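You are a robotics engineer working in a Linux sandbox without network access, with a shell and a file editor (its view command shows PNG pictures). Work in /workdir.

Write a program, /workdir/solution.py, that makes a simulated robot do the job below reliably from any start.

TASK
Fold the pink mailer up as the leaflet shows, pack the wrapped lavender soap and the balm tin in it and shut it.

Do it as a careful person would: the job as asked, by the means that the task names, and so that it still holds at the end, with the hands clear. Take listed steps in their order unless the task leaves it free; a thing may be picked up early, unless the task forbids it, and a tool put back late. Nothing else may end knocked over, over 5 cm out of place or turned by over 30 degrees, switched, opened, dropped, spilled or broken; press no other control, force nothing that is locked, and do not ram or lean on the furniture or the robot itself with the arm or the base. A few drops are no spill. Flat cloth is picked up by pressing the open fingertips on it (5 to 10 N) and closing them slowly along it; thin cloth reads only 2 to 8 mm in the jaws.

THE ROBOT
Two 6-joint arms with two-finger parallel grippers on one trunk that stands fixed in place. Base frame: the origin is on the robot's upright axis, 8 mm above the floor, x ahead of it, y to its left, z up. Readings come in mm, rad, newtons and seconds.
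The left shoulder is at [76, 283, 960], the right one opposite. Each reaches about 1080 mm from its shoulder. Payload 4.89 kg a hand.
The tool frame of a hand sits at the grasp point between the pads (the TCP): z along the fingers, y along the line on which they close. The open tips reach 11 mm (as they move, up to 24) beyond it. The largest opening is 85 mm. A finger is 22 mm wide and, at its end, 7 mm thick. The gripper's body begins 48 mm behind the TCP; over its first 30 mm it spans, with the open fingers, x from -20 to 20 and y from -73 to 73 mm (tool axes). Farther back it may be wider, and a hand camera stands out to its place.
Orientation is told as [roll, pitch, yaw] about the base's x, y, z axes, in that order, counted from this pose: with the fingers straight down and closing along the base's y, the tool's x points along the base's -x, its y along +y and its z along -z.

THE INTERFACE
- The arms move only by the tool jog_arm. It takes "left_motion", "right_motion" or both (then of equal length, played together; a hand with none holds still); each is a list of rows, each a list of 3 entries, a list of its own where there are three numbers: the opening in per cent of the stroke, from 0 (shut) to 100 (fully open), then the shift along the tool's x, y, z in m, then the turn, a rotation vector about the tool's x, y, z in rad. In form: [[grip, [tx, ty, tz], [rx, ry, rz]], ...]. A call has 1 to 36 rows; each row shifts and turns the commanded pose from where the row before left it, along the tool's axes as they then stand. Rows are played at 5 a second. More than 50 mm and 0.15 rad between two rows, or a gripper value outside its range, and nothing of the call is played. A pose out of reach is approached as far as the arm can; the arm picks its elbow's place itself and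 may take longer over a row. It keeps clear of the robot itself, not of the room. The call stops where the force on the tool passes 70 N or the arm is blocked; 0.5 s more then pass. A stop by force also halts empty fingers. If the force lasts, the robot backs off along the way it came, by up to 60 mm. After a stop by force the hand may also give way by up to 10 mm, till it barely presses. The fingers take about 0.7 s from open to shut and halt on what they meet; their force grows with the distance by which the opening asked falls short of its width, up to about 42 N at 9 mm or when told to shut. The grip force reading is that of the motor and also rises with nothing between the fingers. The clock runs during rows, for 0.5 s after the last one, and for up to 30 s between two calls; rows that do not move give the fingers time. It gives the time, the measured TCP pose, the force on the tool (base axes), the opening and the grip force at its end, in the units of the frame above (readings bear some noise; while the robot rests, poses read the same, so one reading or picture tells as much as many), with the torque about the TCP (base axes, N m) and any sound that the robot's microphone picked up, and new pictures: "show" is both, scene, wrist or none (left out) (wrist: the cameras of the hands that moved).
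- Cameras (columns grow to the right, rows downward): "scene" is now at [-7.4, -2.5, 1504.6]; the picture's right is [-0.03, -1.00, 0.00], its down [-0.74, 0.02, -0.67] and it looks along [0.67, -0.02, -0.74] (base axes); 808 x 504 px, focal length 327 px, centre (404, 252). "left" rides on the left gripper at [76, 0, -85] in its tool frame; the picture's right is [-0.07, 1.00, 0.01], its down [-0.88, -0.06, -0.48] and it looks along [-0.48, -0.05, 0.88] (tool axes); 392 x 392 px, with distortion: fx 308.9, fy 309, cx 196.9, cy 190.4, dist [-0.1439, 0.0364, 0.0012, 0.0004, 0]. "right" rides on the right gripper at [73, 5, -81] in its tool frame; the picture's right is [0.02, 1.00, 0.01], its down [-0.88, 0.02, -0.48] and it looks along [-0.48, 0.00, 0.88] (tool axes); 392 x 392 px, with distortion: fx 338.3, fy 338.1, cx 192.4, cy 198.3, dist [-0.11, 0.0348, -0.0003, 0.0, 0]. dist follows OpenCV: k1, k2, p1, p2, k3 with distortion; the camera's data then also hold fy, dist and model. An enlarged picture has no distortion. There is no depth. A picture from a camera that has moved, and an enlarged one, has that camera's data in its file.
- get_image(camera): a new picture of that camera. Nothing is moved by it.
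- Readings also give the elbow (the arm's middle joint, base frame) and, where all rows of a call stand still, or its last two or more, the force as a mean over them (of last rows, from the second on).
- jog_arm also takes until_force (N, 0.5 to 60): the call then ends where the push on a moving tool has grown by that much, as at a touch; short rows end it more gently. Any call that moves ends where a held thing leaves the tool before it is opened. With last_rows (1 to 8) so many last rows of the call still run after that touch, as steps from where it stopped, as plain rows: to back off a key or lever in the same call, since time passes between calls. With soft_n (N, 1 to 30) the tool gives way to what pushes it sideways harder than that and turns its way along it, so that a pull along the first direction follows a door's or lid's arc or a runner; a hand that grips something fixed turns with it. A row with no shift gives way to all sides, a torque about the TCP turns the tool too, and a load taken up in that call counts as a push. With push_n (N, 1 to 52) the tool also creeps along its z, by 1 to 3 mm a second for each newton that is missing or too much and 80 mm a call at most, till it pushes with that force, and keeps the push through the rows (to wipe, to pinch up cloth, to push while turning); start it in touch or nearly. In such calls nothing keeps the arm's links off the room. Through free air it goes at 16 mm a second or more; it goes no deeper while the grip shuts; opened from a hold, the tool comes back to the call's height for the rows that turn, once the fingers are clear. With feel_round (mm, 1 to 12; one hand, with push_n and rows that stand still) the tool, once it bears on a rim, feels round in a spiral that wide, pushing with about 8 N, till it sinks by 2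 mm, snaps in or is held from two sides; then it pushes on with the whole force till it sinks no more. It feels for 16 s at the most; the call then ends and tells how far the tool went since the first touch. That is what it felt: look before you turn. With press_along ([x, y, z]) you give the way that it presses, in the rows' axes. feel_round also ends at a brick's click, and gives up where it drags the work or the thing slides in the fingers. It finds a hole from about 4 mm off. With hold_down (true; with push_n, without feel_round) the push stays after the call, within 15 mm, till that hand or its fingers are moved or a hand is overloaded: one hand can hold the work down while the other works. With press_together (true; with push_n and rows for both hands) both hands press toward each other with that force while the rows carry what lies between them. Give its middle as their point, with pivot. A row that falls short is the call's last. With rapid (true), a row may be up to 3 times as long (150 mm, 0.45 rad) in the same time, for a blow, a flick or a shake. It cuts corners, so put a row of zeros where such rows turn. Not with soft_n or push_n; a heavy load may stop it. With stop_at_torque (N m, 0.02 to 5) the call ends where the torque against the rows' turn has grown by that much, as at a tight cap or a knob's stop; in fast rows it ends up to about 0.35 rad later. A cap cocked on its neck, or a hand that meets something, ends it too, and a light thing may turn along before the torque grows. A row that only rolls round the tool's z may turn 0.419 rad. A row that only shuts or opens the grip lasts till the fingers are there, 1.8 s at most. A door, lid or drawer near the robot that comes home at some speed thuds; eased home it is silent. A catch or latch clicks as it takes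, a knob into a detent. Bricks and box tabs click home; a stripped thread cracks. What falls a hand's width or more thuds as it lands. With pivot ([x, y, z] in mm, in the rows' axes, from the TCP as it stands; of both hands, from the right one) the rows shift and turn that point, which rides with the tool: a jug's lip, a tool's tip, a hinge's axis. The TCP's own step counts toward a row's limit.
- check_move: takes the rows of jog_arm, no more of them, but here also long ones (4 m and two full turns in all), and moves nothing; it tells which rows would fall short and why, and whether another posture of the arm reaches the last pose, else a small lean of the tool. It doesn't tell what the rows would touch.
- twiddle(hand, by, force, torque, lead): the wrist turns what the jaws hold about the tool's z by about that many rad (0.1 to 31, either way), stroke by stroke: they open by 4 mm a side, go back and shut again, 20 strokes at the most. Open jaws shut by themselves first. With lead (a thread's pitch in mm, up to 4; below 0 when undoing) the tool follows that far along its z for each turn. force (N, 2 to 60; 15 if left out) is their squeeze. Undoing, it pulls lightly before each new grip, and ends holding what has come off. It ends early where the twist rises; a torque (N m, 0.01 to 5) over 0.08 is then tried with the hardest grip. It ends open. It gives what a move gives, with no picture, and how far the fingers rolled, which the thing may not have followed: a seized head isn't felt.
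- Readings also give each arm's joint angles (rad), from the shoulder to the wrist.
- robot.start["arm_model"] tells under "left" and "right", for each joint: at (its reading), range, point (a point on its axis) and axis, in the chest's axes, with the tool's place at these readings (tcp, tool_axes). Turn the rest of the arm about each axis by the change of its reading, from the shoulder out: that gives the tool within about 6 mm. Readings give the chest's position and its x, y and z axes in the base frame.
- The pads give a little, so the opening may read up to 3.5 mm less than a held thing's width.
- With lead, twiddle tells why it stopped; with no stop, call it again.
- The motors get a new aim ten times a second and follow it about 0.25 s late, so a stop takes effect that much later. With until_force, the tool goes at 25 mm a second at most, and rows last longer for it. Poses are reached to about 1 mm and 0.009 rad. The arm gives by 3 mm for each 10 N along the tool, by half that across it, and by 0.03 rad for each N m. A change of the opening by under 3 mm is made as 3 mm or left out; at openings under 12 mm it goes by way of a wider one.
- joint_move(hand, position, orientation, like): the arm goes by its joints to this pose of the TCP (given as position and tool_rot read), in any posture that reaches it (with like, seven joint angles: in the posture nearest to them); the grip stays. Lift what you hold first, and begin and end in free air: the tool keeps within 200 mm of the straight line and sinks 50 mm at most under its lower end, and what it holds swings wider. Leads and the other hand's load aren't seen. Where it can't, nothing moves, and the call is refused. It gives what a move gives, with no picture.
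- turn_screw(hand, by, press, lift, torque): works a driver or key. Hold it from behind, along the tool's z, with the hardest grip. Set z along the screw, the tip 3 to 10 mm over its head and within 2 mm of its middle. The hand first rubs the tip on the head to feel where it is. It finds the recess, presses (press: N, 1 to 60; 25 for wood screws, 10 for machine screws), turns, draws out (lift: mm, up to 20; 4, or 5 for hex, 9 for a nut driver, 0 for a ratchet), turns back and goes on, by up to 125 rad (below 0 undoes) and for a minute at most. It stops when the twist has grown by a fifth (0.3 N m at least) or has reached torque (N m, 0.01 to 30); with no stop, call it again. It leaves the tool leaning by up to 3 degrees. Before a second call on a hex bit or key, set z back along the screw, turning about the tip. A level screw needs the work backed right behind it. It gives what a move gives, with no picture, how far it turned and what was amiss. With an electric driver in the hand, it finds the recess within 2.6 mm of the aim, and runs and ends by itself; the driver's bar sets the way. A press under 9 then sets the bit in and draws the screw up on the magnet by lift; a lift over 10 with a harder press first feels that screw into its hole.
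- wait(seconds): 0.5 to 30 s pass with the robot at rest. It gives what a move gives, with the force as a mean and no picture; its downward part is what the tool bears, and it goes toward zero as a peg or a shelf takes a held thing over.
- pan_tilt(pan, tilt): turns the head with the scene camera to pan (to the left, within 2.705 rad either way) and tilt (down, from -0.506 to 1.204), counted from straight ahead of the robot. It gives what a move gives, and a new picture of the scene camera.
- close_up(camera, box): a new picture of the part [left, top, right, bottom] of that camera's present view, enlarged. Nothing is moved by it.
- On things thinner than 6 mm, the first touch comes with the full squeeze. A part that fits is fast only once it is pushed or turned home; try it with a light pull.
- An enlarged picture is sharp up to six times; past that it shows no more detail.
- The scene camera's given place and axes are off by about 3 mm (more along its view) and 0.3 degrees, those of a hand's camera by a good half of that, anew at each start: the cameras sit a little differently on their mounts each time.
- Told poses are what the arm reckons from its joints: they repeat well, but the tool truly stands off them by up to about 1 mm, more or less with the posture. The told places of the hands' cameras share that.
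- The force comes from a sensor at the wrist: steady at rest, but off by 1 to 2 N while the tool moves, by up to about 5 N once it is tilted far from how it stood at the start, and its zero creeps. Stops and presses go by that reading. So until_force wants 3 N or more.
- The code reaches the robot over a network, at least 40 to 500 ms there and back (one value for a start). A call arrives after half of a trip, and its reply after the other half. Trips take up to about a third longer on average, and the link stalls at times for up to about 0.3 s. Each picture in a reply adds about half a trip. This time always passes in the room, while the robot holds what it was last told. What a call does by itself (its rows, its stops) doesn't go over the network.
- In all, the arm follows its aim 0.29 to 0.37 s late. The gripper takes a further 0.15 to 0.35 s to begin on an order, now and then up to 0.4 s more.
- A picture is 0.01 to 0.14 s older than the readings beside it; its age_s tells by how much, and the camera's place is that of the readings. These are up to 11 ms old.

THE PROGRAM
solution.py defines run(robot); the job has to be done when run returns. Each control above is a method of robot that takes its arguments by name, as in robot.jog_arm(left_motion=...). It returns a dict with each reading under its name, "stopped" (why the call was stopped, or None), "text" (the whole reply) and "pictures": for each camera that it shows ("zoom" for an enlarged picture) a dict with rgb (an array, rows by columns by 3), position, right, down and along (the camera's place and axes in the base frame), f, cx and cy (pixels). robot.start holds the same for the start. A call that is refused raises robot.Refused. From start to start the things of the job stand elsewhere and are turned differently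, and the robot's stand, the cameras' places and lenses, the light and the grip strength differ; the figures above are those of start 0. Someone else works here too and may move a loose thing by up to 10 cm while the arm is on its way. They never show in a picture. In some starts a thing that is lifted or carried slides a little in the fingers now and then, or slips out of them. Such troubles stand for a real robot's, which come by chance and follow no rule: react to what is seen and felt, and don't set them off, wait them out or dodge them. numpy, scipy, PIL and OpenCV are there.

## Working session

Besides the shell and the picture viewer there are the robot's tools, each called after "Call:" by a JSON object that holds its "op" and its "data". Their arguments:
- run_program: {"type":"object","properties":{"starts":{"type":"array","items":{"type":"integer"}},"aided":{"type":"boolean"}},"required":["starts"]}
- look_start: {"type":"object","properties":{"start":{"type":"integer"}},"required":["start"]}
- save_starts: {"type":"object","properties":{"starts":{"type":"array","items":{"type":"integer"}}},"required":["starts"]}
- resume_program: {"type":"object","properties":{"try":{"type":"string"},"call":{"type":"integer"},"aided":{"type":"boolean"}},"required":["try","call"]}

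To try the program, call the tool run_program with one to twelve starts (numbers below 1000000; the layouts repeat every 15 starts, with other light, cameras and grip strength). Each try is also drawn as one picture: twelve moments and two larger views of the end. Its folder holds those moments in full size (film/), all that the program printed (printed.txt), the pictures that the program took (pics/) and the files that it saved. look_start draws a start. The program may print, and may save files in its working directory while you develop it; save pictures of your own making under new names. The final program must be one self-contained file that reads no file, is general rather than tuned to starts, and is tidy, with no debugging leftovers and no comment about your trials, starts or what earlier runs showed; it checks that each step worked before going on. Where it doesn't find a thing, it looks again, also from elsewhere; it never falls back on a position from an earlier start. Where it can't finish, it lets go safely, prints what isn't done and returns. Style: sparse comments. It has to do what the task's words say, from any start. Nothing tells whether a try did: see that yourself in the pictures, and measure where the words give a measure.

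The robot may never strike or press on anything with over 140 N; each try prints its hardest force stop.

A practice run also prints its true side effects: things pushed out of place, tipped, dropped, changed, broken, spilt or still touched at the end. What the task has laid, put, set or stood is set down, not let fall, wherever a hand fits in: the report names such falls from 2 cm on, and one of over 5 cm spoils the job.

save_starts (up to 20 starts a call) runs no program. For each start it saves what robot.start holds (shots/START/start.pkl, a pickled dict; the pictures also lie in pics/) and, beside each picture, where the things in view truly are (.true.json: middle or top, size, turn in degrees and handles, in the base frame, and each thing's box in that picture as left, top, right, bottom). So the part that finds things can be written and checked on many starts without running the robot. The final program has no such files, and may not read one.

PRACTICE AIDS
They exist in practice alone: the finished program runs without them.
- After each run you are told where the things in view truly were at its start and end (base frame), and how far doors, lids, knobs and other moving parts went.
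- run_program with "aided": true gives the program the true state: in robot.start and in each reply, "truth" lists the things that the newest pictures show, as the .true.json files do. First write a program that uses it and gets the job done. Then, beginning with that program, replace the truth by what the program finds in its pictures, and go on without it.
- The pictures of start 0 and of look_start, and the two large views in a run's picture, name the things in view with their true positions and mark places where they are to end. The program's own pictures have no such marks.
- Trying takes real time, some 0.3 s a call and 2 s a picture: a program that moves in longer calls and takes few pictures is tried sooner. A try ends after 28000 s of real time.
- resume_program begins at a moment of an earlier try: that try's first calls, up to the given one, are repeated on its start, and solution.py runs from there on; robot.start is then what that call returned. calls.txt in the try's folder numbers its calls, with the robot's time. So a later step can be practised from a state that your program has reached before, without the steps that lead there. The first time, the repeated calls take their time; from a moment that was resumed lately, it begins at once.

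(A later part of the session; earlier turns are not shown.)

View /tmp/s.png

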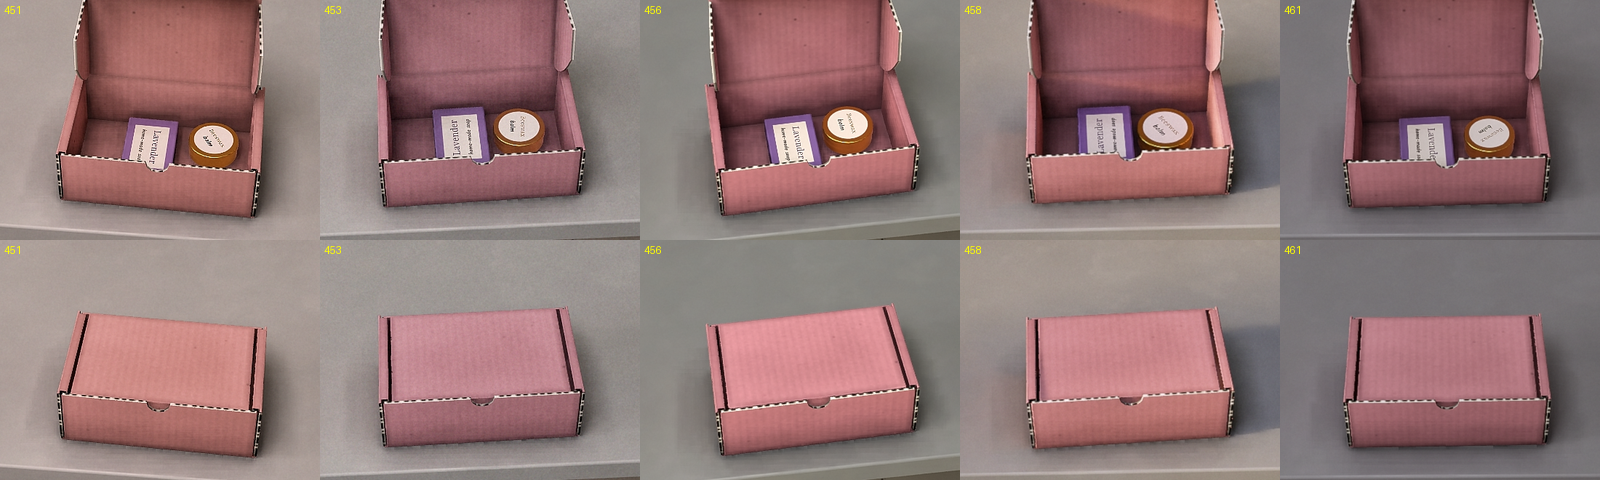

